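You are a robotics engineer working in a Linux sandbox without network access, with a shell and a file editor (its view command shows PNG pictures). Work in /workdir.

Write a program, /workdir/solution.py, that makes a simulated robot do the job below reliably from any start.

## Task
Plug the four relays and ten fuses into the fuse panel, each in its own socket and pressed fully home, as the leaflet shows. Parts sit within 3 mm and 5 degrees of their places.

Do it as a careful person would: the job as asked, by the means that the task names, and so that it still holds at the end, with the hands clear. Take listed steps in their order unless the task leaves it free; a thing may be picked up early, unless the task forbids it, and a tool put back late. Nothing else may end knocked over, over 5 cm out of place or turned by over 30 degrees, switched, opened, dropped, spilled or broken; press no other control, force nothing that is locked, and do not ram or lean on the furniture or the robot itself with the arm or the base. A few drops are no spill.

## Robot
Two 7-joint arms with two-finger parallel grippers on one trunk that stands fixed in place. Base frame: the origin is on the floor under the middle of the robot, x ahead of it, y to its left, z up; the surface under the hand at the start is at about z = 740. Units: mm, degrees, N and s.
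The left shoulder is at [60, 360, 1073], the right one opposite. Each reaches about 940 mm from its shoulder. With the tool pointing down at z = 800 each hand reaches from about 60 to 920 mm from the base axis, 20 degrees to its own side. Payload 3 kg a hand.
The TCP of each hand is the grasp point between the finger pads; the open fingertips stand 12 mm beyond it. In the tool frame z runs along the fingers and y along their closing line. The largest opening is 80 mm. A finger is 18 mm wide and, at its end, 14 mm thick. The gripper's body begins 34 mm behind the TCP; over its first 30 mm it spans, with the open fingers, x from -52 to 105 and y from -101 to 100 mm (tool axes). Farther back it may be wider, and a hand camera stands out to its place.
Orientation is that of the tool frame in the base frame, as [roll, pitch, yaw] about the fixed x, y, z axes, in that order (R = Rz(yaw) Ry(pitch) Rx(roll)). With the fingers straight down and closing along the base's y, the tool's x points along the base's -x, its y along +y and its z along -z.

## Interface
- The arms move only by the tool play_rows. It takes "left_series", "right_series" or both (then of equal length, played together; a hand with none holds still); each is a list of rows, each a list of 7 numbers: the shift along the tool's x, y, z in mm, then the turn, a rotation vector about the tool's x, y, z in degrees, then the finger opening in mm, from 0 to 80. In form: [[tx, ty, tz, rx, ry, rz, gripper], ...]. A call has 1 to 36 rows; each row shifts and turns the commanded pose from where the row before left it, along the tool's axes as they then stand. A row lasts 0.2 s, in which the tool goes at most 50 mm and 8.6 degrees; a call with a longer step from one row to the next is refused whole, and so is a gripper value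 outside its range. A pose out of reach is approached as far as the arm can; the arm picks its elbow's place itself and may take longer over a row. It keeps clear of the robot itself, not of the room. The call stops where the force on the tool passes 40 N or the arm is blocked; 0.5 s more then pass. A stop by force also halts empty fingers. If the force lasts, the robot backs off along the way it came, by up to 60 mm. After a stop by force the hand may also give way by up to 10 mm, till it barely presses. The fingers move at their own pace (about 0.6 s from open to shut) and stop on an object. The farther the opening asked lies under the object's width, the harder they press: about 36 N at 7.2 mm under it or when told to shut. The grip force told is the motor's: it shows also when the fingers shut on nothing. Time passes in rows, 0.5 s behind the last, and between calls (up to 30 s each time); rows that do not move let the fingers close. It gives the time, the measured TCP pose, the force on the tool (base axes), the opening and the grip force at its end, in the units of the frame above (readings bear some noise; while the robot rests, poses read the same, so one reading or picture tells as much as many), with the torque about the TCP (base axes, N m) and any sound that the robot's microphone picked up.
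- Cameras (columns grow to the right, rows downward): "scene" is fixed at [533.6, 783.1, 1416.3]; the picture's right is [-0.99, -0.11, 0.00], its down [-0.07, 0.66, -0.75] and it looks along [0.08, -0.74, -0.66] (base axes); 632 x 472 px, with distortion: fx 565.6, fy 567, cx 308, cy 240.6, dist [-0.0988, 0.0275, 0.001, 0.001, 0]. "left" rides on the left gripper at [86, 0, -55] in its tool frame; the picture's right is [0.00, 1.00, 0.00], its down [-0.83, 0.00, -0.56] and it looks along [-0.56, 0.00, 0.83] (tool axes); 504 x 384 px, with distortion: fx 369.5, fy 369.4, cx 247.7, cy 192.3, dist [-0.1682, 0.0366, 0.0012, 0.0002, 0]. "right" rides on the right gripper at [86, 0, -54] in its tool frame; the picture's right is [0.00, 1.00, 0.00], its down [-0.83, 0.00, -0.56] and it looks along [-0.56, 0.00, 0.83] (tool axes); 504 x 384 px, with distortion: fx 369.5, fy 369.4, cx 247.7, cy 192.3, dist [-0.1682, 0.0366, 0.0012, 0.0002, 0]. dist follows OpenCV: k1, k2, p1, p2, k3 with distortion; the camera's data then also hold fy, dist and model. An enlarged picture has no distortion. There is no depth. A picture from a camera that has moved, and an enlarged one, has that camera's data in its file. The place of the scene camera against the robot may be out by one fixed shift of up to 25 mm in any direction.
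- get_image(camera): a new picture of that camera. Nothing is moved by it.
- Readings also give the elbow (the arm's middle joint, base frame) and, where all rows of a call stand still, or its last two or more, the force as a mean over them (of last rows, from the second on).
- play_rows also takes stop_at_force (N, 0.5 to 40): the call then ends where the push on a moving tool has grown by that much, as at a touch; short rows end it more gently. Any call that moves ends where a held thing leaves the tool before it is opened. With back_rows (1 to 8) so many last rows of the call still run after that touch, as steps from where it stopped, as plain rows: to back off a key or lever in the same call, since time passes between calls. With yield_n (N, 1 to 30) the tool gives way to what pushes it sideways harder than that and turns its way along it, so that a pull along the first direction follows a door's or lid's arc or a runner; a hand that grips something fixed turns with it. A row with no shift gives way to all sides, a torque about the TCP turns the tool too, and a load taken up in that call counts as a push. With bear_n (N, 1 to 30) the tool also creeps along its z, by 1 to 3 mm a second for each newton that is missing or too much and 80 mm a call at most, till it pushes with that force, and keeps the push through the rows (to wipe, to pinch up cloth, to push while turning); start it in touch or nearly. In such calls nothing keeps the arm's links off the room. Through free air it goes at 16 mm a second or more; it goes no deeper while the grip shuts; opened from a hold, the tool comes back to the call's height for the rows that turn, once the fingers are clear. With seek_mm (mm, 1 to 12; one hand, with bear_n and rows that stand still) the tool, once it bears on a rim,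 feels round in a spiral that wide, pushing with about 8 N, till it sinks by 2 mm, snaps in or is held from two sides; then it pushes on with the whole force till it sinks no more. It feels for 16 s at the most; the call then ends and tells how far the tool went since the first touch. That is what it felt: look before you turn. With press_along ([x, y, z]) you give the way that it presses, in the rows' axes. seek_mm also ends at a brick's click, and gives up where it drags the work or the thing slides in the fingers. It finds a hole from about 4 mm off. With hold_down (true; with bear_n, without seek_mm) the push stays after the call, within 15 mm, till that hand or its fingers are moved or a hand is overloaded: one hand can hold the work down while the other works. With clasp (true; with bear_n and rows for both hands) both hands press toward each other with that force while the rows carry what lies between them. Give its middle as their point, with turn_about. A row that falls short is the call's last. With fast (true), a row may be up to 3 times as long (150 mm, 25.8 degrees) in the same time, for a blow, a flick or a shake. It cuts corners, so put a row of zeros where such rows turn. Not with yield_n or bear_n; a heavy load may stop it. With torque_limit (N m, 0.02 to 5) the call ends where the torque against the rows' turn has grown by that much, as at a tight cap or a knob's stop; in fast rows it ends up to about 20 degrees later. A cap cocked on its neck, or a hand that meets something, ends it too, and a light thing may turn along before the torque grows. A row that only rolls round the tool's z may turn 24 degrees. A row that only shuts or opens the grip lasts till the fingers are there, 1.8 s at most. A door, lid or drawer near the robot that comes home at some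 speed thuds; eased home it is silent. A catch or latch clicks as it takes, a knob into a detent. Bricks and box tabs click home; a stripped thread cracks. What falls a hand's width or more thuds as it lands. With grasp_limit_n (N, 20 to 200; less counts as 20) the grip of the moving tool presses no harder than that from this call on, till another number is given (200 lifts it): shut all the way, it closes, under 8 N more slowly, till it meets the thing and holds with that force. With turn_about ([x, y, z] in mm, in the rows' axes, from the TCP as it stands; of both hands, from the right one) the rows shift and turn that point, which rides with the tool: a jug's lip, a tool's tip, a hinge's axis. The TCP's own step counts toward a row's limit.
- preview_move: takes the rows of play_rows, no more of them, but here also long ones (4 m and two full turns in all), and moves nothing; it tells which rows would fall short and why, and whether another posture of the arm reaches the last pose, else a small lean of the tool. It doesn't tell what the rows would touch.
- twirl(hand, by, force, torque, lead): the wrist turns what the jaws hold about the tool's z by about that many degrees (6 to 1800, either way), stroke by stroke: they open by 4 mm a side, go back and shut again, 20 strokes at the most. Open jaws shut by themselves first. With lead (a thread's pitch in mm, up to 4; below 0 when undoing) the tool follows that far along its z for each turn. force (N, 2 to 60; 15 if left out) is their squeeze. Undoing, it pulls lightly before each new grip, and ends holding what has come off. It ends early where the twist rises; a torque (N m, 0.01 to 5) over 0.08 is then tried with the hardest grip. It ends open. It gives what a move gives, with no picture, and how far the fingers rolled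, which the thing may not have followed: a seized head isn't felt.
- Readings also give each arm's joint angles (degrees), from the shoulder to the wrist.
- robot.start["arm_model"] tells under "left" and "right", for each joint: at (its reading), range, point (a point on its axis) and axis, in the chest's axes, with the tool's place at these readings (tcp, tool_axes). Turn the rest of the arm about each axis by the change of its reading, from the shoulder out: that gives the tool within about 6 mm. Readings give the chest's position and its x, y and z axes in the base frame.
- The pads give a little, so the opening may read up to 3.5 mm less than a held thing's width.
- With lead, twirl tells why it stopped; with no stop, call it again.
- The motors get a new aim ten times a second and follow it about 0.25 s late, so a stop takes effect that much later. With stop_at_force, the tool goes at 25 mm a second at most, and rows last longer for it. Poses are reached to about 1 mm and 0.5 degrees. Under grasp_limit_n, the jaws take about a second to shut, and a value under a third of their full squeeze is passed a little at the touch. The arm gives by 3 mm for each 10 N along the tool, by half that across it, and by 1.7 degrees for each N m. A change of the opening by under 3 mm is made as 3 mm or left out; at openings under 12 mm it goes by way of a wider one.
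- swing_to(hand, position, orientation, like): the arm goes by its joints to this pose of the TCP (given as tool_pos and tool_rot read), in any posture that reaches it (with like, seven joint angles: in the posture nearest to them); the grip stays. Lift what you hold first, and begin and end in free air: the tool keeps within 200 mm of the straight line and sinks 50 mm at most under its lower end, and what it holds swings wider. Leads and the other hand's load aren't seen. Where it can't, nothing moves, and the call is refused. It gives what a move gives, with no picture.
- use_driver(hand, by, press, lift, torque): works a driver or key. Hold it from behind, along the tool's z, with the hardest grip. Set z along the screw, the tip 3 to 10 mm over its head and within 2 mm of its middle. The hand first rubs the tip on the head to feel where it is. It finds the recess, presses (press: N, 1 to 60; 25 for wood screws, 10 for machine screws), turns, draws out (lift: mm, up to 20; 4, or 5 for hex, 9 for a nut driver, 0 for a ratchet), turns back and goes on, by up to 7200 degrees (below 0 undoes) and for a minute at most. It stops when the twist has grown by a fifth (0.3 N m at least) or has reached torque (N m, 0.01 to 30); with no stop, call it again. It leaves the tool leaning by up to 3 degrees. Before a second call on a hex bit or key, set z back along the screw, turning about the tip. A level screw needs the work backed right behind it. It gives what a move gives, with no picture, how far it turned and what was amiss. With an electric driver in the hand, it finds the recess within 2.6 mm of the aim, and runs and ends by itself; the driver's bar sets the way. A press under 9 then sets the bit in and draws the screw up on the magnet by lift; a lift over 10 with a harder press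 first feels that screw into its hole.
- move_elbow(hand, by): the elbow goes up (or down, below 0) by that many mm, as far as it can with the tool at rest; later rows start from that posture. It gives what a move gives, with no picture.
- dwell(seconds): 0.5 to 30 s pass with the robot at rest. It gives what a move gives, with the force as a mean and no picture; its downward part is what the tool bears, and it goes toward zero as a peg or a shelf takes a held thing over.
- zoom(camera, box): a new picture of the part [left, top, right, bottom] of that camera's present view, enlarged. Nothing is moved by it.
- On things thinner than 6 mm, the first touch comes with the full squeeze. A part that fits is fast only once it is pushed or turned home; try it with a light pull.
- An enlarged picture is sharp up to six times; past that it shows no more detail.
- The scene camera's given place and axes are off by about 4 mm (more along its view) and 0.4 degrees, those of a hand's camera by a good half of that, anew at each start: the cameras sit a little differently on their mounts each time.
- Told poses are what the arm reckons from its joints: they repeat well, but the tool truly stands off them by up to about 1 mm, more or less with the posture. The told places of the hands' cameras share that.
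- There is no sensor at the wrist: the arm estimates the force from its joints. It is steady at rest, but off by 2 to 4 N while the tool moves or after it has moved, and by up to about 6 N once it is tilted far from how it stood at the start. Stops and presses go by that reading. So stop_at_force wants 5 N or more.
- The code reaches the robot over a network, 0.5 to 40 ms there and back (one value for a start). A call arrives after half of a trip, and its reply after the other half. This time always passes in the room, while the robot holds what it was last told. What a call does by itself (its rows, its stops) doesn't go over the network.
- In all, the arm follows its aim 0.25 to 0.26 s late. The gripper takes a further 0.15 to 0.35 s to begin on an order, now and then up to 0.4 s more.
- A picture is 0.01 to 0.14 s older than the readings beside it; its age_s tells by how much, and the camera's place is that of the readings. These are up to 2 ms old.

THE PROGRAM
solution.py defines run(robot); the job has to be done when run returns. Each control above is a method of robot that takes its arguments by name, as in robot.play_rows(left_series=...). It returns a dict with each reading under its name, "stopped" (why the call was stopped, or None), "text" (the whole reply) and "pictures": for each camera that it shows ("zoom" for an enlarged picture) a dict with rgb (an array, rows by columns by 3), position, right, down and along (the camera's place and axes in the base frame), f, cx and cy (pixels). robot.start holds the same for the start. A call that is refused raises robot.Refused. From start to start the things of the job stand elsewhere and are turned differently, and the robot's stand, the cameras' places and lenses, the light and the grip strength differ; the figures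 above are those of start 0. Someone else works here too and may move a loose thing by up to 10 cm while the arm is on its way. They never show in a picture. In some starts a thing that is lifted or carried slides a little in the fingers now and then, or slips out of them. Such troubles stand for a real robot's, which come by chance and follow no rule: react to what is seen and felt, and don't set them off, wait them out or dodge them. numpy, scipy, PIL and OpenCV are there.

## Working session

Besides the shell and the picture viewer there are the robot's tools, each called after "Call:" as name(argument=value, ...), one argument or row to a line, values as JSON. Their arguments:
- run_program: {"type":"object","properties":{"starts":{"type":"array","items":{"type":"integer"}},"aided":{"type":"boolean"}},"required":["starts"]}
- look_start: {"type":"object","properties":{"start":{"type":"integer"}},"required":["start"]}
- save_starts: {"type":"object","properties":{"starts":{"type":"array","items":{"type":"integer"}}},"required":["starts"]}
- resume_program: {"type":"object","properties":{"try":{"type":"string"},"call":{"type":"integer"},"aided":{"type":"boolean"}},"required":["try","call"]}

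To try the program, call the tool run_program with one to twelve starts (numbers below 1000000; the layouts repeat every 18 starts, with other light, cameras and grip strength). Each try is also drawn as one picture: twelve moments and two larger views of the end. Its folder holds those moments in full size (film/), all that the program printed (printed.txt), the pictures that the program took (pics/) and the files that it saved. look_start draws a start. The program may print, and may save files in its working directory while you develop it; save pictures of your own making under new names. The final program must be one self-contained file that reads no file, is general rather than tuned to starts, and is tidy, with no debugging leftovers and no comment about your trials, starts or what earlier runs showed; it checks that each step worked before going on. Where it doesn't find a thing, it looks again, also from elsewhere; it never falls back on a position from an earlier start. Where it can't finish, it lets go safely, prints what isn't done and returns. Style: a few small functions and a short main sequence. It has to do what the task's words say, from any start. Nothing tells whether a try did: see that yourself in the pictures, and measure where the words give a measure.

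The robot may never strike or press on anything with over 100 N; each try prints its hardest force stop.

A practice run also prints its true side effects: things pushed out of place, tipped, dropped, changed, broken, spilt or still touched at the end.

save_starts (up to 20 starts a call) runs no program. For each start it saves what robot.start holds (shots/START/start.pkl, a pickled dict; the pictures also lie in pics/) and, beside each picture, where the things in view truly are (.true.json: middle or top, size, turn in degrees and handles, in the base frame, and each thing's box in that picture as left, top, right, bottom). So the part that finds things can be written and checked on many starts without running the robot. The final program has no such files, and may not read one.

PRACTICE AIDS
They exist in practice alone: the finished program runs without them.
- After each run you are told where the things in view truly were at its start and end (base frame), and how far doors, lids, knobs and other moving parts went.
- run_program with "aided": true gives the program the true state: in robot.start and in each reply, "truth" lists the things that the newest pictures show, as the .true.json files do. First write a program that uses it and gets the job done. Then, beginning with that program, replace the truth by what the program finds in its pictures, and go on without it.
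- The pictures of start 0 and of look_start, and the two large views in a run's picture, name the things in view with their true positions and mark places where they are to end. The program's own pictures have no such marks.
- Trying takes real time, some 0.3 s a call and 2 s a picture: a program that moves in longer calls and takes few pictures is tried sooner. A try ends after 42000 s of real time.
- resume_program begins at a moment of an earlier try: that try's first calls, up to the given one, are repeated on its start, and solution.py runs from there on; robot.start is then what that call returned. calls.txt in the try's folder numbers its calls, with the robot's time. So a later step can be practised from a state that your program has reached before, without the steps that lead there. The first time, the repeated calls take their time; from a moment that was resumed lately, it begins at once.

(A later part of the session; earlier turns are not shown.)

Call:
run_program(
  starts=[10008,10009,10010,10011,10012,10013,10014,10015,10016],
)

```text
start 10008: the program ran to its end; ended at 1470 s after 915 calls; force stops 0; side effects: none; picture: runs/063_start10008/film.png
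truly, at the start (base frame, mm): black relay middle [799.0, 147.0, 754.0], turned 16.0 degrees; green relay middle [582.0, 173.0, 754.0], turned -17.0 degrees; grey relay middle [800.0, 264.0, 754.0], turned -69.0 degrees; yellow relay middle [722.0, 368.0, 754.0], turned 51.0 degrees; blue maxi fuse middle [608.0, 19.0, 750.0], turned -173.0 degrees; orange maxi fuse middle [802.0, -407.0, 744.0], turned 120.0 degrees; green maxi fuse middle [769.0, -99.0, 750.0], turned 3.0 degrees; red maxi fuse middle [760.0, -202.0, 744.0], turned -86.0 degrees; yellow blade fuse middle [812.0, -257.0, 743.0], turned -83.0 degrees; red blade fuse middle [488.0, -173.0, 743.0], turned -33.0 degrees; green blade fuse middle [590.0, -202.0, 743.0], turned 147.0 degrees; brown blade fuse middle [823.0, -164.0, 743.0], turned -107.0 degrees; blue blade fuse middle [473.0, -237.0, 743.0], turned -102.0 degrees; purple blade fuse middle [598.0, -167.0, 743.0], turned -118.0 degrees; relay holder middle [685.0, 255.0, 749.0], turned -90.0 degrees; fuse holder middle [685.0, -275.0, 749.0], turned -90.0 degrees
truly, at the end (base frame, mm): black relay middle [719.0, 78.0, 797.0], turned -90.0 degrees; green relay middle [719.0, 26.0, 797.0], turned -90.0 degrees; grey relay middle [719.0, -26.0, 797.0], turned -90.0 degrees; yellow relay middle [719.0, -78.0, 797.0], turned -90.0 degrees; blue maxi fuse middle [661.0, 92.0, 795.0], turned -90.0 degrees; orange maxi fuse middle [661.0, 66.0, 795.0], turned -90.0 degrees; green maxi fuse middle [661.0, 40.0, 795.0], turned -90.0 degrees; red maxi fuse middle [661.0, 14.0, 795.0], turned -90.0 degrees; yellow blade fuse middle [661.0, -18.0, 793.0], turned -90.0 degrees; red blade fuse middle [661.0, -35.0, 793.0], turned -90.0 degrees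; green blade fuse middle [661.0, -51.0, 793.0], turned -90.0 degrees; brown blade fuse middle [661.0, -68.0, 793.0], turned -90.0 degrees; blue blade fuse middle [661.0, -84.0, 793.0], turned -90.0 degrees; purple blade fuse middle [661.0, -101.0, 793.0], turned -90.0 degrees
yellow relay: it is not well between the fingers; trying again
yellow relay: it is not well between the fingers; trying again
All relays and fuses are home.

start 10009: the program ran to its end; ended at 1391 s after 926 calls; force stops 0; side effects: none; picture: runs/063_start10009/film.png
truly, at the start (base frame, mm): black relay middle [916.0, 282.0, 754.0], turned -68.0 degrees; green relay middle [519.0, 340.0, 754.0], turned 81.0 degrees; grey relay middle [518.0, 167.0, 754.0], turned 163.0 degrees; yellow relay middle [526.0, 224.0, 754.0], turned -73.0 degrees; blue maxi fuse middle [784.0, -281.0, 744.0], turned -110.0 degrees; orange maxi fuse middle [500.0, 16.0, 744.0], turned -128.0 degrees; green maxi fuse middle [833.0, -404.0, 744.0], turned 12.0 degrees; red maxi fuse middle [626.0, -171.0, 744.0], turned -113.0 degrees; yellow blade fuse middle [670.0, -398.0, 743.0], turned 22.0 degrees; red blade fuse middle [786.0, -224.0, 743.0], turned -137.0 degrees; green blade fuse middle [765.0, -163.0, 743.0], turned 129.0 degrees; brown blade fuse middle [537.0, -227.0, 743.0], turned 174.0 degrees; blue blade fuse middle [596.0, -226.0, 743.0], turned -35.0 degrees; purple blade fuse middle [533.0, -136.0, 743.0], turned -83.0 degrees; relay holder middle [685.0, 255.0, 749.0], turned -90.0 degrees; fuse holder middle [685.0, -275.0, 749.0], turned -90.0 degrees
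truly, at the end (base frame, mm): black relay middle [719.0, 78.0, 797.0], turned -90.0 degrees; green relay middle [719.0, 26.0, 797.0], turned -90.0 degrees; grey relay middle [719.0, -26.0, 797.0], turned -90.0 degrees; yellow relay middle [719.0, -78.0, 797.0], turned -90.0 degrees; blue maxi fuse middle [661.0, 92.0, 795.0], turned -90.0 degrees; orange maxi fuse middle [661.0, 66.0, 795.0], turned -90.0 degrees; green maxi fuse middle [661.0, 40.0, 795.0], turned -90.0 degrees; red maxi fuse middle [661.0, 14.0, 795.0], turned -90.0 degrees; yellow blade fuse middle [661.0, -18.0, 793.0], turned -90.0 degrees; red blade fuse middle [661.0, -35.0, 793.0], turned -90.0 degrees; green blade fuse middle [661.0, -51.0, 793.0], turned -90.0 degrees; brown blade fuse middle [661.0, -68.0, 793.0], turned -90.0 degrees; blue blade fuse middle [661.0, -84.0, 793.0], turned -90.0 degrees; purple blade fuse middle [661.0, -101.0, 793.0], turned -90.0 degrees
All relays and fuses are home.

start 10010: the program ran to its end; ended at 1274 s after 838 calls; force stops 0; side effects: none; picture: runs/063_start10010/film.png
truly, at the start (base frame, mm): black relay middle [708.0, 122.0, 754.0], turned -118.0 degrees; green relay middle [542.0, 109.0, 757.0], turned 90.0 degrees; grey relay middle [692.0, 60.0, 754.0], turned 133.0 degrees; yellow relay middle [612.0, 117.0, 754.0], turned 93.0 degrees; blue maxi fuse middle [396.0, -299.0, 744.0], turned 135.0 degrees; orange maxi fuse middle [692.0, -302.0, 744.0], turned -69.0 degrees; green maxi fuse middle [787.0, -266.0, 744.0], turned -54.0 degrees; red maxi fuse middle [725.0, -241.0, 744.0], turned 21.0 degrees; yellow blade fuse middle [467.0, -91.0, 743.0], turned 111.0 degrees; red blade fuse middle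 [332.0, -358.0, 743.0], turned -107.0 degrees; green blade fuse middle [625.0, -416.0, 743.0], turned 115.0 degrees; brown blade fuse middle [442.0, -178.0, 743.0], turned -115.0 degrees; blue blade fuse middle [729.0, -427.0, 743.0], turned -36.0 degrees; purple blade fuse middle [556.0, -207.0, 743.0], turned 154.0 degrees; fuse holder middle [585.0, -325.0, 749.0], turned -90.0 degrees; relay holder middle [585.0, 205.0, 749.0], turned -90.0 degrees
truly, at the end (base frame, mm): black relay middle [619.0, 28.0, 797.0], turned -90.0 degrees; green relay middle [619.0, -24.0, 797.0], turned -91.0 degrees; grey relay middle [619.0, -76.0, 797.0], turned -90.0 degrees; yellow relay middle [619.0, -128.0, 797.0], turned -90.0 degrees; blue maxi fuse middle [561.0, 42.0, 795.0], turned 90.0 degrees; orange maxi fuse middle [561.0, 16.0, 795.0], turned -90.0 degrees; green maxi fuse middle [561.0, -10.0, 795.0], turned -90.0 degrees; red maxi fuse middle [561.0, -36.0, 795.0], turned -90.0 degrees; yellow blade fuse middle [561.0, -68.0, 793.0], turned 90.0 degrees; red blade fuse middle [561.0, -85.0, 793.0], turned -90.0 degrees; green blade fuse middle [561.0, -101.0, 793.0], turned -90.0 degrees; brown blade fuse middle [561.0, -118.0, 793.0], turned -90.0 degrees; blue blade fuse middle [561.0, -134.0, 793.0], turned -90.0 degrees; purple blade fuse middle [561.0, -151.0, 793.0], turned -90.0 degrees; fuse holder middle [585.0, -325.0, 749.0], turned -90.0 degrees; relay holder middle [585.0, 205.0, 749.0], turned -90.0 degrees
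All relays and fuses are home.

start 10011: the program ran to its end; ended at 1468 s after 915 calls; force stops 0; side effects: none; picture: runs/063_start10011/film.png
truly, at the start (base frame, mm): black relay middle [771.0, -80.0, 759.0], turned 0.0 degrees; green relay middle [548.0, 291.0, 754.0], turned -1.0 degrees; grey relay middle [613.0, 157.0, 758.0], turned 66.0 degrees; yellow relay middle [843.0, 212.0, 754.0], turned -10.0 degrees; blue maxi fuse middle [684.0, -141.0, 750.0], turned -101.0 degrees; orange maxi fuse middle [713.0, -453.0, 744.0], turned -84.0 degrees; green maxi fuse middle [881.0, -364.0, 744.0], turned -100.0 degrees; red maxi fuse middle [510.0, -61.0, 744.0], turned 1.0 degrees; yellow blade fuse middle [609.0, -75.0, 749.0], turned 163.0 degrees; red blade fuse middle [799.0, -325.0, 743.0], turned -165.0 degrees; green blade fuse middle [521.0, -135.0, 743.0], turned 85.0 degrees; brown blade fuse middle [493.0, -180.0, 743.0], turned -84.0 degrees; blue blade fuse middle [538.0, 5.0, 743.0], turned 176.0 degrees; purple blade fuse middle [516.0, -283.0, 743.0], turned 110.0 degrees; fuse holder middle [685.0, -275.0, 749.0], turned -90.0 degrees; relay holder middle [685.0, 255.0, 749.0], turned -90.0 degrees
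truly, at the end (base frame, mm): black relay middle [719.0, 78.0, 797.0], turned -90.0 degrees; green relay middle [719.0, 26.0, 797.0], turned -90.0 degrees; grey relay middle [719.0, -26.0, 797.0], turned -90.0 degrees; yellow relay middle [719.0, -78.0, 797.0], turned -90.0 degrees; blue maxi fuse middle [661.0, 92.0, 795.0], turned -90.0 degrees; orange maxi fuse middle [661.0, 66.0, 795.0], turned -90.0 degrees; green maxi fuse middle [661.0, 40.0, 795.0], turned -90.0 degrees; red maxi fuse middle [661.0, 14.0, 795.0], turned -90.0 degrees; yellow blade fuse middle [661.0, -18.0, 793.0], turned 90.0 degrees; red blade fuse middle [661.0, -35.0, 793.0], turned -90.0 degrees; green blade fuse middle [661.0, -51.0, 793.0], turned -90.0 degrees; brown blade fuse middle [661.0, -68.0, 793.0], turned -90.0 degrees; blue blade fuse middle [661.0, -84.0, 793.0], turned -90.0 degrees; purple blade fuse middle [661.0, -101.0, 793.0], turned -90.0 degrees
grey relay: it is not well between the fingers; trying again
red maxi fuse: it is not where it was; trying again
All relays and fuses are home.

start 10012: the program ran to its end; ended at 1542 s after 930 calls; force stops 0; side effects: none; picture: runs/063_start10012/film.png
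truly, at the start (base frame, mm): black relay middle [630.0, 205.0, 758.0], turned 90.0 degrees; green relay middle [779.0, 105.0, 757.0], turned 0.0 degrees; grey relay middle [774.0, 265.0, 754.0], turned -11.0 degrees; yellow relay middle [895.0, 253.0, 754.0], turned 150.0 degrees; blue maxi fuse middle [486.0, -215.0, 744.0], turned 49.0 degrees; orange maxi fuse middle [520.0, -115.0, 744.0], turned 162.0 degrees; green maxi fuse middle [765.0, -279.0, 744.0], turned -3.0 degrees; red maxi fuse middle [822.0, -166.0, 744.0], turned -73.0 degrees; yellow blade fuse middle [848.0, -324.0, 743.0], turned -124.0 degrees; red blade fuse middle [510.0, -56.0, 743.0], turned 73.0 degrees; green blade fuse middle [569.0, -57.0, 743.0], turned -129.0 degrees; brown blade fuse middle [803.0, -112.0, 743.0], turned -68.0 degrees; purple blade fuse middle [601.0, 97.0, 747.0], turned 180.0 degrees; relay holder middle [685.0, 305.0, 749.0], turned -90.0 degrees; fuse holder middle [685.0, -225.0, 749.0], turned -90.0 degrees
truly, at the end (base frame, mm): black relay middle [719.0, 128.0, 797.0], turned -90.0 degrees; green relay middle [719.0, 76.0, 797.0], turned -90.0 degrees; grey relay middle [719.0, 24.0, 797.0], turned -90.0 degrees; yellow relay middle [719.0, -28.0, 797.0], turned -90.0 degrees; blue maxi fuse middle [661.0, 142.0, 795.0], turned 90.0 degrees; orange maxi fuse middle [661.0, 116.0, 795.0], turned 90.0 degrees; green maxi fuse middle [661.0, 90.0, 795.0], turned -90.0 degrees; red maxi fuse middle [661.0, 64.0, 795.0], turned -90.0 degrees; yellow blade fuse middle [661.0, 32.0, 793.0], turned -90.0 degrees; red blade fuse middle [661.0, 15.0, 793.0], turned -90.0 degrees; green blade fuse middle [661.0, -1.0, 793.0], turned -90.0 degrees; brown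 blade fuse middle [661.0, -18.0, 793.0], turned -90.0 degrees; blue blade fuse middle [661.0, -34.0, 793.0], turned -90.0 degrees; purple blade fuse middle [661.0, -51.0, 793.0], turned -90.0 degrees; relay holder middle [685.0, 305.0, 749.0], turned -90.0 degrees
blue maxi fuse: it is not where it was; trying again
blue blade fuse: it is not well between the fingers; trying again
blue blade fuse: it is not well between the fingers; trying again
All relays and fuses are home.

start 10013: the program ran to its end; ended at 1514 s after 948 calls; force stops 0; side effects: none; picture: runs/063_start10013/film.png
truly, at the start (base frame, mm): black relay middle [540.0, 339.0, 754.0], turned -101.0 degrees; green relay middle [453.0, 151.0, 754.0], turned -96.0 degrees; grey relay middle [819.0, 367.0, 754.0], turned -147.0 degrees; yellow relay middle [542.0, 200.0, 754.0], turned 46.0 degrees; blue maxi fuse middle [793.0, 65.0, 744.0], turned -3.0 degrees; orange maxi fuse middle [676.0, -168.0, 744.0], turned 22.0 degrees; green maxi fuse middle [784.0, -88.0, 744.0], turned -2.0 degrees; red maxi fuse middle [878.0, -394.0, 744.0], turned -41.0 degrees; yellow blade fuse middle [745.0, -148.0, 748.0], turned -90.0 degrees; red blade fuse middle [838.0, -286.0, 743.0], turned -19.0 degrees; green blade fuse middle [849.0, -211.0, 743.0], turned -72.0 degrees; brown blade fuse middle [526.0, -27.0, 743.0], turned 82.0 degrees; blue blade fuse middle [670.0, -432.0, 743.0], turned -143.0 degrees; purple blade fuse middle [596.0, -21.0, 746.0], turned -179.0 degrees; relay holder middle [685.0, 255.0, 749.0], turned -90.0 degrees; fuse holder middle [685.0, -275.0, 749.0], turned -90.0 degrees
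truly, at the end (base frame, mm): black relay middle [719.0, 78.0, 797.0], turned -90.0 degrees; green relay middle [719.0, 26.0, 797.0], turned -90.0 degrees; grey relay middle [719.0, -26.0, 797.0], turned -90.0 degrees; yellow relay middle [719.0, -78.0, 797.0], turned -90.0 degrees; blue maxi fuse middle [661.0, 92.0, 795.0], turned 90.0 degrees; orange maxi fuse middle [661.0, 66.0, 795.0], turned -90.0 degrees; green maxi fuse middle [661.0, 40.0, 795.0], turned -90.0 degrees; red maxi fuse middle [661.0, 14.0, 795.0], turned -90.0 degrees; yellow blade fuse middle [661.0, -18.0, 793.0], turned 90.0 degrees; red blade fuse middle [661.0, -35.0, 793.0], turned -90.0 degrees; green blade fuse middle [661.0, -51.0, 793.0], turned -90.0 degrees; brown blade fuse middle [661.0, -68.0, 793.0], turned -90.0 degrees; blue blade fuse middle [661.0, -84.0, 793.0], turned -90.0 degrees; purple blade fuse middle [661.0, -101.0, 793.0], turned -90.0 degrees
black relay: it is not where it was; trying again
grey relay: it is not well between the fingers; trying again
yellow blade fuse: stopped (right hand): the held thing left the tool; the commanded pose is now the measured one; trying again
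All relays and fuses are home.

start 10014: the program ran to its end; ended at 1299 s after 864 calls; force stops 0; side effects: none; picture: runs/063_start10014/film.png
truly, at the start (base frame, mm): black relay middle [484.0, 230.0, 754.0], turned 21.0 degrees; green relay middle [537.0, -123.0, 755.0], turned -179.0 degrees; grey relay middle [758.0, 242.0, 754.0], turned 128.0 degrees; yellow relay middle [539.0, -51.0, 757.0], turned 180.0 degrees; blue maxi fuse middle [812.0, -275.0, 744.0], turned 139.0 degrees; orange maxi fuse middle [638.0, -426.0, 744.0], turned 52.0 degrees; green maxi fuse middle [490.0, -178.0, 744.0], turned -167.0 degrees; red blade fuse middle [759.0, -245.0, 743.0], turned -41.0 degrees; green blade fuse middle [399.0, -113.0, 743.0], turned -102.0 degrees; brown blade fuse middle [559.0, -329.0, 743.0], turned -73.0 degrees; blue blade fuse middle [530.0, -228.0, 743.0], turned -107.0 degrees; purple blade fuse middle [762.0, -342.0, 743.0], turned 63.0 degrees; relay holder middle [635.0, 205.0, 749.0], turned -90.0 degrees; fuse holder middle [635.0, -325.0, 749.0], turned -90.0 degrees
truly, at the end (base frame, mm): black relay middle [669.0, 28.0, 797.0], turned -90.0 degrees; green relay middle [669.0, -24.0, 797.0], turned -90.0 degrees; grey relay middle [669.0, -76.0, 797.0], turned -90.0 degrees; yellow relay middle [669.0, -128.0, 797.0], turned -90.0 degrees; blue maxi fuse middle [611.0, 42.0, 795.0], turned -90.0 degrees; orange maxi fuse middle [611.0, 16.0, 795.0], turned 90.0 degrees; green maxi fuse middle [611.0, -10.0, 795.0], turned -90.0 degrees; red maxi fuse middle [611.0, -36.0, 795.0], turned -90.0 degrees; yellow blade fuse middle [611.0, -68.0, 793.0], turned -90.0 degrees; red blade fuse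 middle [611.0, -85.0, 793.0], turned -90.0 degrees; green blade fuse middle [611.0, -101.0, 793.0], turned -90.0 degrees; brown blade fuse middle [611.0, -118.0, 793.0], turned -90.0 degrees; blue blade fuse middle [611.0, -134.0, 793.0], turned -90.0 degrees; purple blade fuse middle [611.0, -151.0, 793.0], turned -90.0 degrees; fuse holder middle [635.0, -325.0, 749.0], turned -90.0 degrees
All relays and fuses are home.

start 10015: the program ran to its end; ended at 1543 s after 977 calls; force stops 0; side effects: none; picture: runs/063_start10015/film.png
truly, at the start (base frame, mm): black relay middle [498.0, 14.0, 759.0], turned -179.0 degrees; green relay middle [441.0, 167.0, 754.0], turned 36.0 degrees; grey relay middle [734.0, 122.0, 754.0], turned -144.0 degrees; yellow relay middle [717.0, 304.0, 754.0], turned 78.0 degrees; blue maxi fuse middle [740.0, -243.0, 744.0], turned 88.0 degrees; orange maxi fuse middle [705.0, -185.0, 744.0], turned -17.0 degrees; green maxi fuse middle [717.0, -329.0, 744.0], turned 153.0 degrees; red maxi fuse middle [490.0, -320.0, 744.0], turned 16.0 degrees; yellow blade fuse middle [692.0, -86.0, 749.0], turned -125.0 degrees; red blade fuse middle [472.0, -146.0, 743.0], turned 101.0 degrees; green blade fuse middle [678.0, -54.0, 743.0], turned -155.0 degrees; brown blade fuse middle [467.0, -209.0, 743.0], turned -9.0 degrees; blue blade fuse middle [729.0, 67.0, 743.0], turned -170.0 degrees; purple blade fuse middle [433.0, 42.0, 743.0], turned -136.0 degrees; fuse holder middle [570.0, -306.0, 749.0], turned -87.0 degrees; relay holder middle [585.0, 255.0, 749.0], turned -90.0 degrees
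truly, at the end (base frame, mm): black relay middle [619.0, 78.0, 797.0], turned -90.0 degrees; green relay middle [619.0, 26.0, 797.0], turned -90.0 degrees; grey relay middle [619.0, -26.0, 797.0], turned -90.0 degrees; yellow relay middle [619.0, -78.0, 797.0], turned -90.0 degrees; blue maxi fuse middle [561.0, 92.0, 795.0], turned -90.0 degrees; orange maxi fuse middle [561.0, 66.0, 795.0], turned -90.0 degrees; green maxi fuse middle [561.0, 40.0, 795.0], turned -90.0 degrees; red maxi fuse middle [561.0, 14.0, 795.0], turned -90.0 degrees; yellow blade fuse middle [561.0, -18.0, 793.0], turned -90.0 degrees; red blade fuse middle [561.0, -35.0, 793.0], turned -90.0 degrees; green blade fuse middle [561.0, -51.0, 793.0], turned -90.0 degrees; brown blade fuse middle [561.0, -67.0, 793.0], turned -90.0 degrees; blue blade fuse middle [561.0, -84.0, 793.0], turned -90.0 degrees; purple blade fuse middle [561.0, -100.0, 793.0], turned -90.0 degrees; fuse holder middle [570.0, -306.0, 749.0], turned -87.0 degrees; relay holder middle [585.0, 255.0, 749.0], turned -90.0 degrees
black relay: it is not well between the fingers; trying again
All relays and fuses are home.

start 10016: the program ran to its end; ended at 1344 s after 920 calls; force stops 0; side effects: none; picture: runs/063_start10016/film.png
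truly, at the start (base frame, mm): black relay middle [580.0, 471.0, 754.0], turned 147.0 degrees; green relay middle [390.0, 239.0, 754.0], turned 24.0 degrees; grey relay middle [719.0, 278.0, 754.0], turned 79.0 degrees; yellow relay middle [690.0, 479.0, 754.0], turned -63.0 degrees; blue maxi fuse middle [706.0, -67.0, 744.0], turned 175.0 degrees; orange maxi fuse middle [743.0, -167.0, 744.0], turned -8.0 degrees; green maxi fuse middle [648.0, -290.0, 744.0], turned -157.0 degrees; red maxi fuse middle [452.0, -293.0, 744.0], turned 101.0 degrees; yellow blade fuse middle [666.0, -147.0, 743.0], turned 166.0 degrees; red blade fuse middle [392.0, -83.0, 743.0], turned -104.0 degrees; green blade fuse middle [459.0, -220.0, 743.0], turned -84.0 degrees; brown blade fuse middle [459.0, -49.0, 743.0], turned 66.0 degrees; blue blade fuse middle [577.0, -291.0, 743.0], turned 66.0 degrees; purple blade fuse middle [417.0, 50.0, 743.0], turned -146.0 degrees; fuse holder middle [585.0, -175.0, 749.0], turned -90.0 degrees; relay holder middle [585.0, 355.0, 749.0], turned -90.0 degrees
truly, at the end (base frame, mm): black relay middle [619.0, 178.0, 797.0], turned -90.0 degrees; green relay middle [619.0, 126.0, 797.0], turned -90.0 degrees; grey relay middle [619.0, 74.0, 797.0], turned -90.0 degrees; yellow relay middle [619.0, 22.0, 797.0], turned -90.0 degrees; blue maxi fuse middle [561.0, 192.0, 795.0], turned -90.0 degrees; orange maxi fuse middle [561.0, 166.0, 795.0], turned -90.0 degrees; green maxi fuse middle [561.0, 140.0, 795.0], turned -90.0 degrees; red maxi fuse middle [561.0, 114.0, 795.0], turned -90.0 degrees; yellow blade fuse middle [561.0, 82.0, 793.0], turned -90.0 degrees; red blade fuse middle [561.0, 65.0, 793.0], turned -90.0 degrees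; green blade fuse middle [561.0, 49.0, 793.0], turned -90.0 degrees; brown blade fuse middle [561.0, 32.0, 793.0], turned -90.0 degrees; blue blade fuse middle [561.0, 16.0, 793.0], turned -90.0 degrees; purple blade fuse middle [561.0, -1.0, 793.0], turned -90.0 degrees; relay holder middle [585.0, 355.0, 749.0], turned -90.0 degrees
All relays and fuses are home.
```

```bash
cd /workdir; ls pics | head -30; ls runs | head -12; ls runs/001*/pics runs/002_start0/pics 2>/dev/null | grep png | head -40; ls tmp/*.png | head -40
```

```text
002_start1
003_start0
004_start0
005_start8
006_start8
008_start10
009_start0
009_start3
010_start1
010_start2
010_start4
010_start5
tmp/m_left0.png
tmp/m_left1.png
tmp/m_right0.png
tmp/m_right1.png
tmp/m_scene0.png
tmp/m_scene1.png
tmp/s0.png
tmp/s1.png
tmp/s10.png
tmp/s11.png
tmp/s12.png
tmp/s13.png
tmp/s14.png
tmp/s15.png
tmp/s16.png
tmp/s17.png
tmp/s18.png
tmp/s19.png
tmp/s2.png
tmp/s3.png
tmp/s4.png
tmp/s5.png
tmp/s6.png
tmp/s7.png
tmp/s8.png
tmp/s9.png
tmp/v.png
tmp/v2.png
tmp/v9019.png
```

Call:
run_program(
  starts=[10017,10018,10019,10020,10021,10022,10023,10024,10025],
)

```text
start 10017: the program ran to its end; ended at 1493 s after 927 calls; force stops 0; side effects: none; picture: runs/064_start10017/film.png
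truly, at the start (base frame, mm): black relay middle [573.0, 477.0, 754.0], turned -5.0 degrees; green relay middle [705.0, 231.0, 754.0], turned -37.0 degrees; grey relay middle [428.0, 223.0, 754.0], turned 56.0 degrees; yellow relay middle [701.0, 406.0, 754.0], turned 24.0 degrees; blue maxi fuse middle [512.0, -322.0, 744.0], turned -14.0 degrees; orange maxi fuse middle [697.0, -218.0, 744.0], turned 48.0 degrees; green maxi fuse middle [417.0, -132.0, 744.0], turned 94.0 degrees; red maxi fuse middle [671.0, 155.0, 749.0], turned 0.0 degrees; yellow blade fuse middle [416.0, -43.0, 743.0], turned -13.0 degrees; red blade fuse middle [571.0, -37.0, 749.0], turned -49.0 degrees; green blade fuse middle [452.0, 110.0, 743.0], turned 48.0 degrees; brown blade fuse middle [409.0, 113.0, 743.0], turned 94.0 degrees; blue blade fuse middle [544.0, -68.0, 743.0], turned -96.0 degrees; purple blade fuse middle [635.0, -74.0, 743.0], turned 109.0 degrees; relay holder middle [585.0, 355.0, 749.0], turned -90.0 degrees; fuse holder middle [585.0, -175.0, 749.0], turned -90.0 degrees
truly, at the end (base frame, mm): black relay middle [619.0, 178.0, 797.0], turned -90.0 degrees; green relay middle [619.0, 126.0, 797.0], turned -90.0 degrees; grey relay middle [619.0, 74.0, 797.0], turned -90.0 degrees; yellow relay middle [619.0, 22.0, 797.0], turned -90.0 degrees; blue maxi fuse middle [561.0, 192.0, 795.0], turned -90.0 degrees; orange maxi fuse middle [561.0, 166.0, 795.0], turned -90.0 degrees; green maxi fuse middle [561.0, 140.0, 795.0], turned -90.0 degrees; red maxi fuse middle [561.0, 114.0, 795.0], turned -90.0 degrees; yellow blade fuse middle [561.0, 82.0, 793.0], turned -90.0 degrees; red blade fuse middle [561.0, 66.0, 793.0], turned -90.0 degrees; green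 blade fuse middle [561.0, 49.0, 793.0], turned -90.0 degrees; brown blade fuse middle [561.0, 32.0, 793.0], turned -90.0 degrees; blue blade fuse middle [561.0, 16.0, 793.0], turned -90.0 degrees; purple blade fuse middle [561.0, -1.0, 793.0], turned 90.0 degrees; relay holder middle [585.0, 355.0, 749.0], turned -90.0 degrees
black relay: stopped (left hand): the held thing left the tool; the commanded pose is now the measured one; trying again
red maxi fuse: it is not well between the fingers; trying again
All relays and fuses are home.

start 10018: the program ran to its end; ended at 1366 s after 857 calls; force stops 0; side effects: none; picture: runs/064_start10018/film.png
truly, at the start (base frame, mm): black relay middle [602.0, 49.0, 760.0], turned 179.0 degrees; green relay middle [819.0, 100.0, 754.0], turned 95.0 degrees; grey relay middle [803.0, 167.0, 754.0], turned 18.0 degrees; yellow relay middle [741.0, 363.0, 754.0], turned 45.0 degrees; blue maxi fuse middle [841.0, -252.0, 744.0], turned -134.0 degrees; orange maxi fuse middle [703.0, -475.0, 744.0], turned 176.0 degrees; green maxi fuse middle [770.0, -46.0, 750.0], turned -3.0 degrees; red maxi fuse middle [477.0, -201.0, 744.0], turned -69.0 degrees; yellow blade fuse middle [490.0, -126.0, 743.0], turned -15.0 degrees; red blade fuse middle [571.0, -343.0, 743.0], turned 42.0 degrees; green blade fuse middle [510.0, -70.0, 743.0], turned 112.0 degrees; brown blade fuse middle [548.0, -142.0, 743.0], turned 103.0 degrees; blue blade fuse middle [595.0, -39.0, 752.0], turned 76.0 degrees; purple blade fuse middle [818.0, -392.0, 743.0], turned -119.0 degrees; relay holder middle [685.0, 255.0, 749.0], turned -90.0 degrees; fuse holder middle [685.0, -275.0, 749.0], turned -90.0 degrees
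truly, at the end (base frame, mm): black relay middle [719.0, 78.0, 797.0], turned -89.0 degrees; green relay middle [719.0, 26.0, 797.0], turned -90.0 degrees; grey relay middle [719.0, -26.0, 797.0], turned -90.0 degrees; yellow relay middle [719.0, -78.0, 797.0], turned -90.0 degrees; blue maxi fuse middle [661.0, 92.0, 795.0], turned -90.0 degrees; orange maxi fuse middle [661.0, 66.0, 795.0], turned -90.0 degrees; green maxi fuse middle [661.0, 40.0, 795.0], turned -90.0 degrees; red maxi fuse middle [661.0, 14.0, 795.0], turned -90.0 degrees; yellow blade fuse middle [661.0, -18.0, 793.0], turned -90.0 degrees; red blade fuse middle [661.0, -35.0, 793.0], turned -90.0 degrees; green blade fuse middle [661.0, -51.0, 793.0], turned -90.0 degrees; brown blade fuse middle [661.0, -68.0, 793.0], turned -90.0 degrees; blue blade fuse middle [661.0, -84.0, 793.0], turned 90.0 degrees; purple blade fuse middle [661.0, -101.0, 793.0], turned -90.0 degrees
All relays and fuses are home.

start 10019: the program ran to its end; ended at 1784 s after 978 calls; force stops 0; side effects: none; picture: runs/064_start10019/film.png
truly, at the start (base frame, mm): black relay middle [612.0, 105.0, 754.0], turned 8.0 degrees; green relay middle [588.0, 8.0, 754.0], turned -42.0 degrees; grey relay middle [867.0, 418.0, 754.0], turned -164.0 degrees; yellow relay middle [827.0, 239.0, 754.0], turned 65.0 degrees; blue maxi fuse middle [878.0, -214.0, 744.0], turned -152.0 degrees; orange maxi fuse middle [780.0, -117.0, 744.0], turned -163.0 degrees; green maxi fuse middle [823.0, 73.0, 749.0], turned 0.0 degrees; red maxi fuse middle [543.0, -75.0, 744.0], turned -122.0 degrees; yellow blade fuse middle [600.0, -247.0, 743.0], turned -57.0 degrees; red blade fuse middle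 [770.0, -368.0, 743.0], turned 133.0 degrees; brown blade fuse middle [819.0, -337.0, 743.0], turned 82.0 degrees; blue blade fuse middle [862.0, -95.0, 743.0], turned -45.0 degrees; purple blade fuse middle [813.0, -191.0, 743.0], turned 133.0 degrees; fuse holder middle [735.0, -225.0, 749.0], turned -90.0 degrees; relay holder middle [735.0, 305.0, 749.0], turned -90.0 degrees
truly, at the end (base frame, mm): black relay middle [769.0, 128.0, 797.0], turned -90.0 degrees; green relay middle [769.0, 76.0, 797.0], turned -90.0 degrees; grey relay middle [769.0, 24.0, 797.0], turned -90.0 degrees; yellow relay middle [769.0, -28.0, 797.0], turned -90.0 degrees; blue maxi fuse middle [711.0, 142.0, 795.0], turned -90.0 degrees; orange maxi fuse middle [711.0, 116.0, 795.0], turned -90.0 degrees; green maxi fuse middle [711.0, 90.0, 795.0], turned 90.0 degrees; red maxi fuse middle [711.0, 64.0, 795.0], turned -90.0 degrees; yellow blade fuse middle [711.0, 32.0, 793.0], turned -90.0 degrees; red blade fuse middle [711.0, 15.0, 793.0], turned -90.0 degrees; brown blade fuse middle [711.0, -18.0, 793.0], turned -90.0 degrees; blue blade fuse middle [711.0, -34.0, 793.0], turned -90.0 degrees; purple blade fuse middle [711.0, -51.0, 793.0], turned -90.0 degrees
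green blade fuse: it is not found
green blade fuse: it is not found
Not done: green blade fuse

start 10020: the program ran to its end; ended at 1370 s after 906 calls; force stops 0; side effects: none; picture: runs/064_start10020/film.png
truly, at the start (base frame, mm): black relay middle [488.0, 289.0, 754.0], turned -84.0 degrees; green relay middle [496.0, 34.0, 758.0], turned 180.0 degrees; grey relay middle [695.0, 233.0, 754.0], turned -25.0 degrees; blue maxi fuse middle [344.0, -94.0, 744.0], turned -70.0 degrees; orange maxi fuse middle [707.0, -94.0, 744.0], turned -84.0 degrees; green maxi fuse middle [468.0, -141.0, 744.0], turned -23.0 degrees; red maxi fuse middle [735.0, -225.0, 744.0], turned 114.0 degrees; yellow blade fuse middle [459.0, -227.0, 743.0], turned 118.0 degrees; red blade fuse middle [688.0, -374.0, 743.0], turned 176.0 degrees; green blade fuse middle [765.0, -292.0, 743.0], turned 17.0 degrees; brown blade fuse middle [511.0, -74.0, 749.0], turned -179.0 degrees; blue blade fuse middle [443.0, 28.0, 743.0], turned 137.0 degrees; purple blade fuse middle [694.0, 96.0, 743.0], turned 173.0 degrees; relay holder middle [585.0, 305.0, 749.0], turned -90.0 degrees; fuse holder middle [585.0, -225.0, 749.0], turned -90.0 degrees; leaflet middle [845.0, 37.0, 873.0], turned -90.0 degrees
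truly, at the end (base frame, mm): black relay middle [619.0, 128.0, 797.0], turned -90.0 degrees; green relay middle [619.0, 76.0, 797.0], turned -90.0 degrees; grey relay middle [619.0, 24.0, 797.0], turned -90.0 degrees; yellow relay middle [619.0, -28.0, 797.0], turned -90.0 degrees; blue maxi fuse middle [561.0, 142.0, 795.0], turned -90.0 degrees; orange maxi fuse middle [561.0, 116.0, 795.0], turned -90.0 degrees; green maxi fuse middle [561.0, 90.0, 795.0], turned -90.0 degrees; red maxi fuse middle [561.0, 64.0, 795.0], turned -90.0 degrees; yellow blade fuse middle [561.0, 32.0, 793.0], turned -90.0 degrees; red blade fuse middle [561.0, 15.0, 793.0], turned -90.0 degrees; green blade fuse middle [561.0, -1.0, 793.0], turned -90.0 degrees; brown blade fuse middle [561.0, -18.0, 793.0], turned -90.0 degrees; blue blade fuse middle [561.0, -34.0, 793.0], turned -90.0 degrees; purple blade fuse middle [561.0, -51.0, 793.0], turned 90.0 degrees; relay holder middle [585.0, 305.0, 749.0], turned -90.0 degrees; fuse holder middle [585.0, -225.0, 749.0], turned -90.0 degrees
grey relay: it is not well between the fingers; trying again
purple blade fuse: stopped (left hand): the held thing left the tool; the commanded pose is now the measured one; trying again
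All relays and fuses are home.

start 10021: the program ran to its end; ended at 1364 s after 853 calls; force stops 0; side effects: none; picture: runs/064_start10021/film.png
truly, at the start (base frame, mm): black relay middle [558.0, 131.0, 754.0], turned 115.0 degrees; green relay middle [920.0, 212.0, 754.0], turned 93.0 degrees; grey relay middle [528.0, 22.0, 754.0], turned -107.0 degrees; yellow relay middle [846.0, 143.0, 754.0], turned 139.0 degrees; blue maxi fuse middle [612.0, -214.0, 744.0], turned -37.0 degrees; orange maxi fuse middle [789.0, -460.0, 744.0], turned -14.0 degrees; green maxi fuse middle [617.0, -418.0, 744.0], turned 23.0 degrees; red maxi fuse middle [839.0, -277.0, 744.0], turned -90.0 degrees; yellow blade fuse middle [607.0, -58.0, 743.0], turned 179.0 degrees; red blade fuse middle [611.0, -131.0, 743.0], turned 14.0 degrees; brown blade fuse middle [583.0, -4.0, 743.0], turned 117.0 degrees; blue blade fuse middle [850.0, -363.0, 743.0], turned -154.0 degrees; purple blade fuse middle [529.0, -245.0, 743.0], turned -12.0 degrees; relay holder middle [735.0, 205.0, 749.0], turned -90.0 degrees; fuse holder middle [735.0, -325.0, 749.0], turned -90.0 degrees
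truly, at the end (base frame, mm): black relay middle [769.0, 28.0, 797.0], turned -90.0 degrees; green relay middle [769.0, -24.0, 797.0], turned -90.0 degrees; grey relay middle [769.0, -76.0, 797.0], turned -90.0 degrees; yellow relay middle [769.0, -128.0, 797.0], turned -90.0 degrees; blue maxi fuse middle [711.0, 42.0, 795.0], turned -90.0 degrees; orange maxi fuse middle [711.0, 16.0, 795.0], turned -90.0 degrees; green maxi fuse middle [711.0, -10.0, 795.0], turned -90.0 degrees; red maxi fuse middle [711.0, -36.0, 795.0], turned -90.0 degrees; yellow blade fuse middle [711.0, -68.0, 793.0], turned -90.0 degrees; red blade fuse middle [711.0, -85.0, 793.0], turned -90.0 degrees; green blade fuse middle [711.0, -101.0, 793.0], turned -90.0 degrees; brown blade fuse middle [711.0, -118.0, 793.0], turned -90.0 degrees; blue blade fuse middle [711.0, -134.0, 793.0], turned -90.0 degrees; purple blade fuse middle [711.0, -151.0, 793.0], turned -90.0 degrees
All relays and fuses are home.

start 10022: the program ran to its end; ended at 1547 s after 957 calls; force stops 0; side effects: none; picture: runs/064_start10022/film.png
truly, at the start (base frame, mm): black relay middle [441.0, 333.0, 754.0], turned -118.0 degrees; green relay middle [538.0, 454.0, 754.0], turned -101.0 degrees; grey relay middle [790.0, 330.0, 754.0], turned 101.0 degrees; yellow relay middle [754.0, 568.0, 754.0], turned 104.0 degrees; blue maxi fuse middle [779.0, 83.0, 748.0], turned 0.0 degrees; orange maxi fuse middle [767.0, 44.0, 750.0], turned 0.0 degrees; green maxi fuse middle [757.0, -5.0, 746.0], turned -76.0 degrees; red maxi fuse middle [809.0, 242.0, 744.0], turned 171.0 degrees; yellow blade fuse middle [682.0, -292.0, 743.0], turned -53.0 degrees; red blade fuse middle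 [517.0, -74.0, 743.0], turned -50.0 degrees; green blade fuse middle [829.0, -30.0, 743.0], turned -54.0 degrees; brown blade fuse middle [732.0, -243.0, 743.0], turned 95.0 degrees; blue blade fuse middle [560.0, -165.0, 743.0], turned -92.0 degrees; purple blade fuse middle [666.0, 16.0, 749.0], turned -92.0 degrees; fuse holder middle [685.0, -125.0, 749.0], turned -90.0 degrees; relay holder middle [685.0, 405.0, 749.0], turned -90.0 degrees
truly, at the end (base frame, mm): black relay middle [719.0, 228.0, 797.0], turned -90.0 degrees; green relay middle [719.0, 176.0, 797.0], turned -90.0 degrees; grey relay middle [719.0, 124.0, 797.0], turned -90.0 degrees; yellow relay middle [719.0, 72.0, 797.0], turned -91.0 degrees; blue maxi fuse middle [661.0, 242.0, 795.0], turned 90.0 degrees; orange maxi fuse middle [661.0, 216.0, 795.0], turned -90.0 degrees; green maxi fuse middle [661.0, 190.0, 795.0], turned -90.0 degrees; red maxi fuse middle [661.0, 164.0, 795.0], turned -90.0 degrees; yellow blade fuse middle [661.0, 132.0, 793.0], turned -90.0 degrees; red blade fuse middle [661.0, 116.0, 793.0], turned -90.0 degrees; green blade fuse middle [661.0, 99.0, 793.0], turned -90.0 degrees; brown blade fuse middle [661.0, 82.0, 793.0], turned -90.0 degrees; blue blade fuse middle [661.0, 66.0, 793.0], turned -90.0 degrees; purple blade fuse middle [661.0, 49.0, 793.0], turned -90.0 degrees; relay holder middle [685.0, 405.0, 749.0], turned -90.0 degrees
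black relay: it is not where it was; trying again
All relays and fuses are home.

start 10023: the program ran to its end; ended at 1325 s after 863 calls; force stops 0; side effects: none; picture: runs/064_start10023/film.png
truly, at the start (base frame, mm): black relay middle [531.0, 356.0, 754.0], turned -16.0 degrees; green relay middle [544.0, 122.0, 754.0], turned 120.0 degrees; grey relay middle [583.0, 196.0, 754.0], turned -75.0 degrees; yellow relay middle [843.0, 323.0, 754.0], turned -105.0 degrees; blue maxi fuse middle [530.0, -191.0, 744.0], turned 1.0 degrees; orange maxi fuse middle [528.0, 27.0, 744.0], turned 75.0 degrees; green maxi fuse middle [564.0, -297.0, 744.0], turned -12.0 degrees; red maxi fuse middle [860.0, -264.0, 744.0], turned 44.0 degrees; yellow blade fuse middle [797.0, -231.0, 743.0], turned 79.0 degrees; red blade fuse middle [610.0, 86.0, 749.0], turned 178.0 degrees; green blade fuse middle [794.0, -99.0, 743.0], turned -96.0 degrees; brown blade fuse middle [638.0, -389.0, 743.0], turned 169.0 degrees; blue blade fuse middle [494.0, -31.0, 743.0], turned 151.0 degrees; purple blade fuse middle [560.0, -77.0, 743.0], turned 76.0 degrees; relay holder middle [685.0, 255.0, 749.0], turned -90.0 degrees; fuse holder middle [685.0, -275.0, 749.0], turned -90.0 degrees
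truly, at the end (base frame, mm): black relay middle [719.0, 78.0, 797.0], turned -90.0 degrees; green relay middle [719.0, 26.0, 797.0], turned -90.0 degrees; grey relay middle [719.0, -26.0, 797.0], turned -90.0 degrees; yellow relay middle [719.0, -78.0, 797.0], turned -90.0 degrees; blue maxi fuse middle [661.0, 92.0, 795.0], turned -90.0 degrees; orange maxi fuse middle [661.0, 66.0, 795.0], turned -90.0 degrees; green maxi fuse middle [661.0, 40.0, 795.0], turned -90.0 degrees; red maxi fuse middle [661.0, 14.0, 795.0], turned -90.0 degrees; yellow blade fuse middle [661.0, -18.0, 793.0], turned -90.0 degrees; red blade fuse middle [661.0, -35.0, 793.0], turned -90.0 degrees; green blade fuse middle [661.0, -51.0, 793.0], turned -90.0 degrees; brown blade fuse middle [661.0, -68.0, 793.0], turned -90.0 degrees; blue blade fuse middle [661.0, -84.0, 793.0], turned -90.0 degrees; purple blade fuse middle [661.0, -101.0, 793.0], turned -90.0 degrees
green blade fuse: it is not well between the fingers; trying again
All relays and fuses are home.

start 10024: the program ran to its end; ended at 1315 s after 907 calls; force stops 0; side effects: none; picture: runs/064_start10024/film.png
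truly, at the start (base frame, mm): black relay middle [448.0, 58.0, 754.0], turned 150.0 degrees; green relay middle [466.0, 122.0, 754.0], turned 154.0 degrees; grey relay middle [710.0, 84.0, 754.0], turned -10.0 degrees; yellow relay middle [601.0, 389.0, 754.0], turned 41.0 degrees; blue maxi fuse middle [376.0, -170.0, 744.0], turned 38.0 degrees; orange maxi fuse middle [694.0, -194.0, 744.0], turned -94.0 degrees; green maxi fuse middle [729.0, -125.0, 744.0], turned 178.0 degrees; red maxi fuse middle [529.0, -135.0, 750.0], turned -76.0 degrees; yellow blade fuse middle [651.0, -141.0, 749.0], turned -80.0 degrees; red blade fuse middle [805.0, -281.0, 743.0], turned -11.0 degrees; green blade fuse middle [557.0, -423.0, 743.0], turned -85.0 degrees; brown blade fuse middle [399.0, -111.0, 743.0], turned 138.0 degrees; blue blade fuse middle [724.0, -357.0, 743.0], turned 163.0 degrees; purple blade fuse middle [617.0, -180.0, 743.0], turned 134.0 degrees; fuse holder middle [585.0, -275.0, 749.0], turned -90.0 degrees; relay holder middle [585.0, 255.0, 749.0], turned -90.0 degrees
truly, at the end (base frame, mm): black relay middle [619.0, 78.0, 797.0], turned -90.0 degrees; green relay middle [619.0, 26.0, 797.0], turned -90.0 degrees; grey relay middle [619.0, -26.0, 797.0], turned -90.0 degrees; yellow relay middle [619.0, -78.0, 797.0], turned -90.0 degrees; blue maxi fuse middle [561.0, 92.0, 795.0], turned 90.0 degrees; orange maxi fuse middle [561.0, 66.0, 795.0], turned -90.0 degrees; green maxi fuse middle [561.0, 40.0, 795.0], turned -90.0 degrees; red maxi fuse middle [561.0, 14.0, 795.0], turned -90.0 degrees; yellow blade fuse middle [561.0, -18.0, 793.0], turned -90.0 degrees; red blade fuse middle [561.0, -34.0, 793.0], turned -90.0 degrees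; green blade fuse middle [561.0, -51.0, 793.0], turned -90.0 degrees; brown blade fuse middle [561.0, -68.0, 793.0], turned -90.0 degrees; blue blade fuse middle [562.0, -84.0, 794.0], turned -90.0 degrees; purple blade fuse middle [561.0, -101.0, 793.0], turned -90.0 degrees; fuse holder middle [585.0, -275.0, 749.0], turned -90.0 degrees; relay holder middle [585.0, 255.0, 749.0], turned -90.0 degrees
All relays and fuses are home.

start 10025: the program ran to its end; ended at 1289 s after 866 calls; force stops 0; side effects: none; picture: runs/064_start10025/film.png
truly, at the start (base frame, mm): black relay middle [836.0, 336.0, 754.0], turned -68.0 degrees; green relay middle [589.0, 319.0, 754.0], turned 46.0 degrees; grey relay middle [476.0, 266.0, 754.0], turned 105.0 degrees; yellow relay middle [553.0, 116.0, 754.0], turned -91.0 degrees; blue maxi fuse middle [547.0, 6.0, 744.0], turned 120.0 degrees; orange maxi fuse middle [846.0, -118.0, 744.0], turned 56.0 degrees; green maxi fuse middle [780.0, -255.0, 744.0], turned -2.0 degrees; red maxi fuse middle [820.0, -49.0, 744.0], turned -79.0 degrees; yellow blade fuse middle [574.0, -165.0, 743.0], turned 123.0 degrees; red blade fuse middle [775.0, -141.0, 743.0], turned -168.0 degrees; green blade fuse middle [791.0, -95.0, 743.0], turned -71.0 degrees; brown blade fuse middle [817.0, 246.0, 743.0], turned 139.0 degrees; blue blade fuse middle [725.0, -326.0, 743.0], turned 43.0 degrees; purple blade fuse middle [653.0, 13.0, 749.0], turned -103.0 degrees; fuse holder middle [685.0, -125.0, 749.0], turned -90.0 degrees; relay holder middle [685.0, 405.0, 749.0], turned -90.0 degrees
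truly, at the end (base frame, mm): black relay middle [719.0, 228.0, 797.0], turned -90.0 degrees; green relay middle [719.0, 176.0, 797.0], turned -90.0 degrees; grey relay middle [719.0, 124.0, 797.0], turned -90.0 degrees; yellow relay middle [719.0, 72.0, 797.0], turned -90.0 degrees; blue maxi fuse middle [661.0, 242.0, 795.0], turned 90.0 degrees; orange maxi fuse middle [661.0, 216.0, 795.0], turned -90.0 degrees; green maxi fuse middle [661.0, 190.0, 795.0], turned -90.0 degrees; red maxi fuse middle [661.0, 164.0, 795.0], turned -90.0 degrees; yellow blade fuse middle [661.0, 132.0, 793.0], turned -90.0 degrees; red blade fuse middle [661.0, 115.0, 793.0], turned -90.0 degrees; green blade fuse middle [661.0, 99.0, 793.0], turned -90.0 degrees; brown blade fuse middle [661.0, 82.0, 793.0], turned -90.0 degrees; blue blade fuse middle [661.0, 66.0, 793.0], turned -90.0 degrees; purple blade fuse middle [661.0, 49.0, 793.0], turned -90.0 degrees; relay holder middle [685.0, 405.0, 749.0], turned -90.0 degrees
All relays and fuses are home.
```

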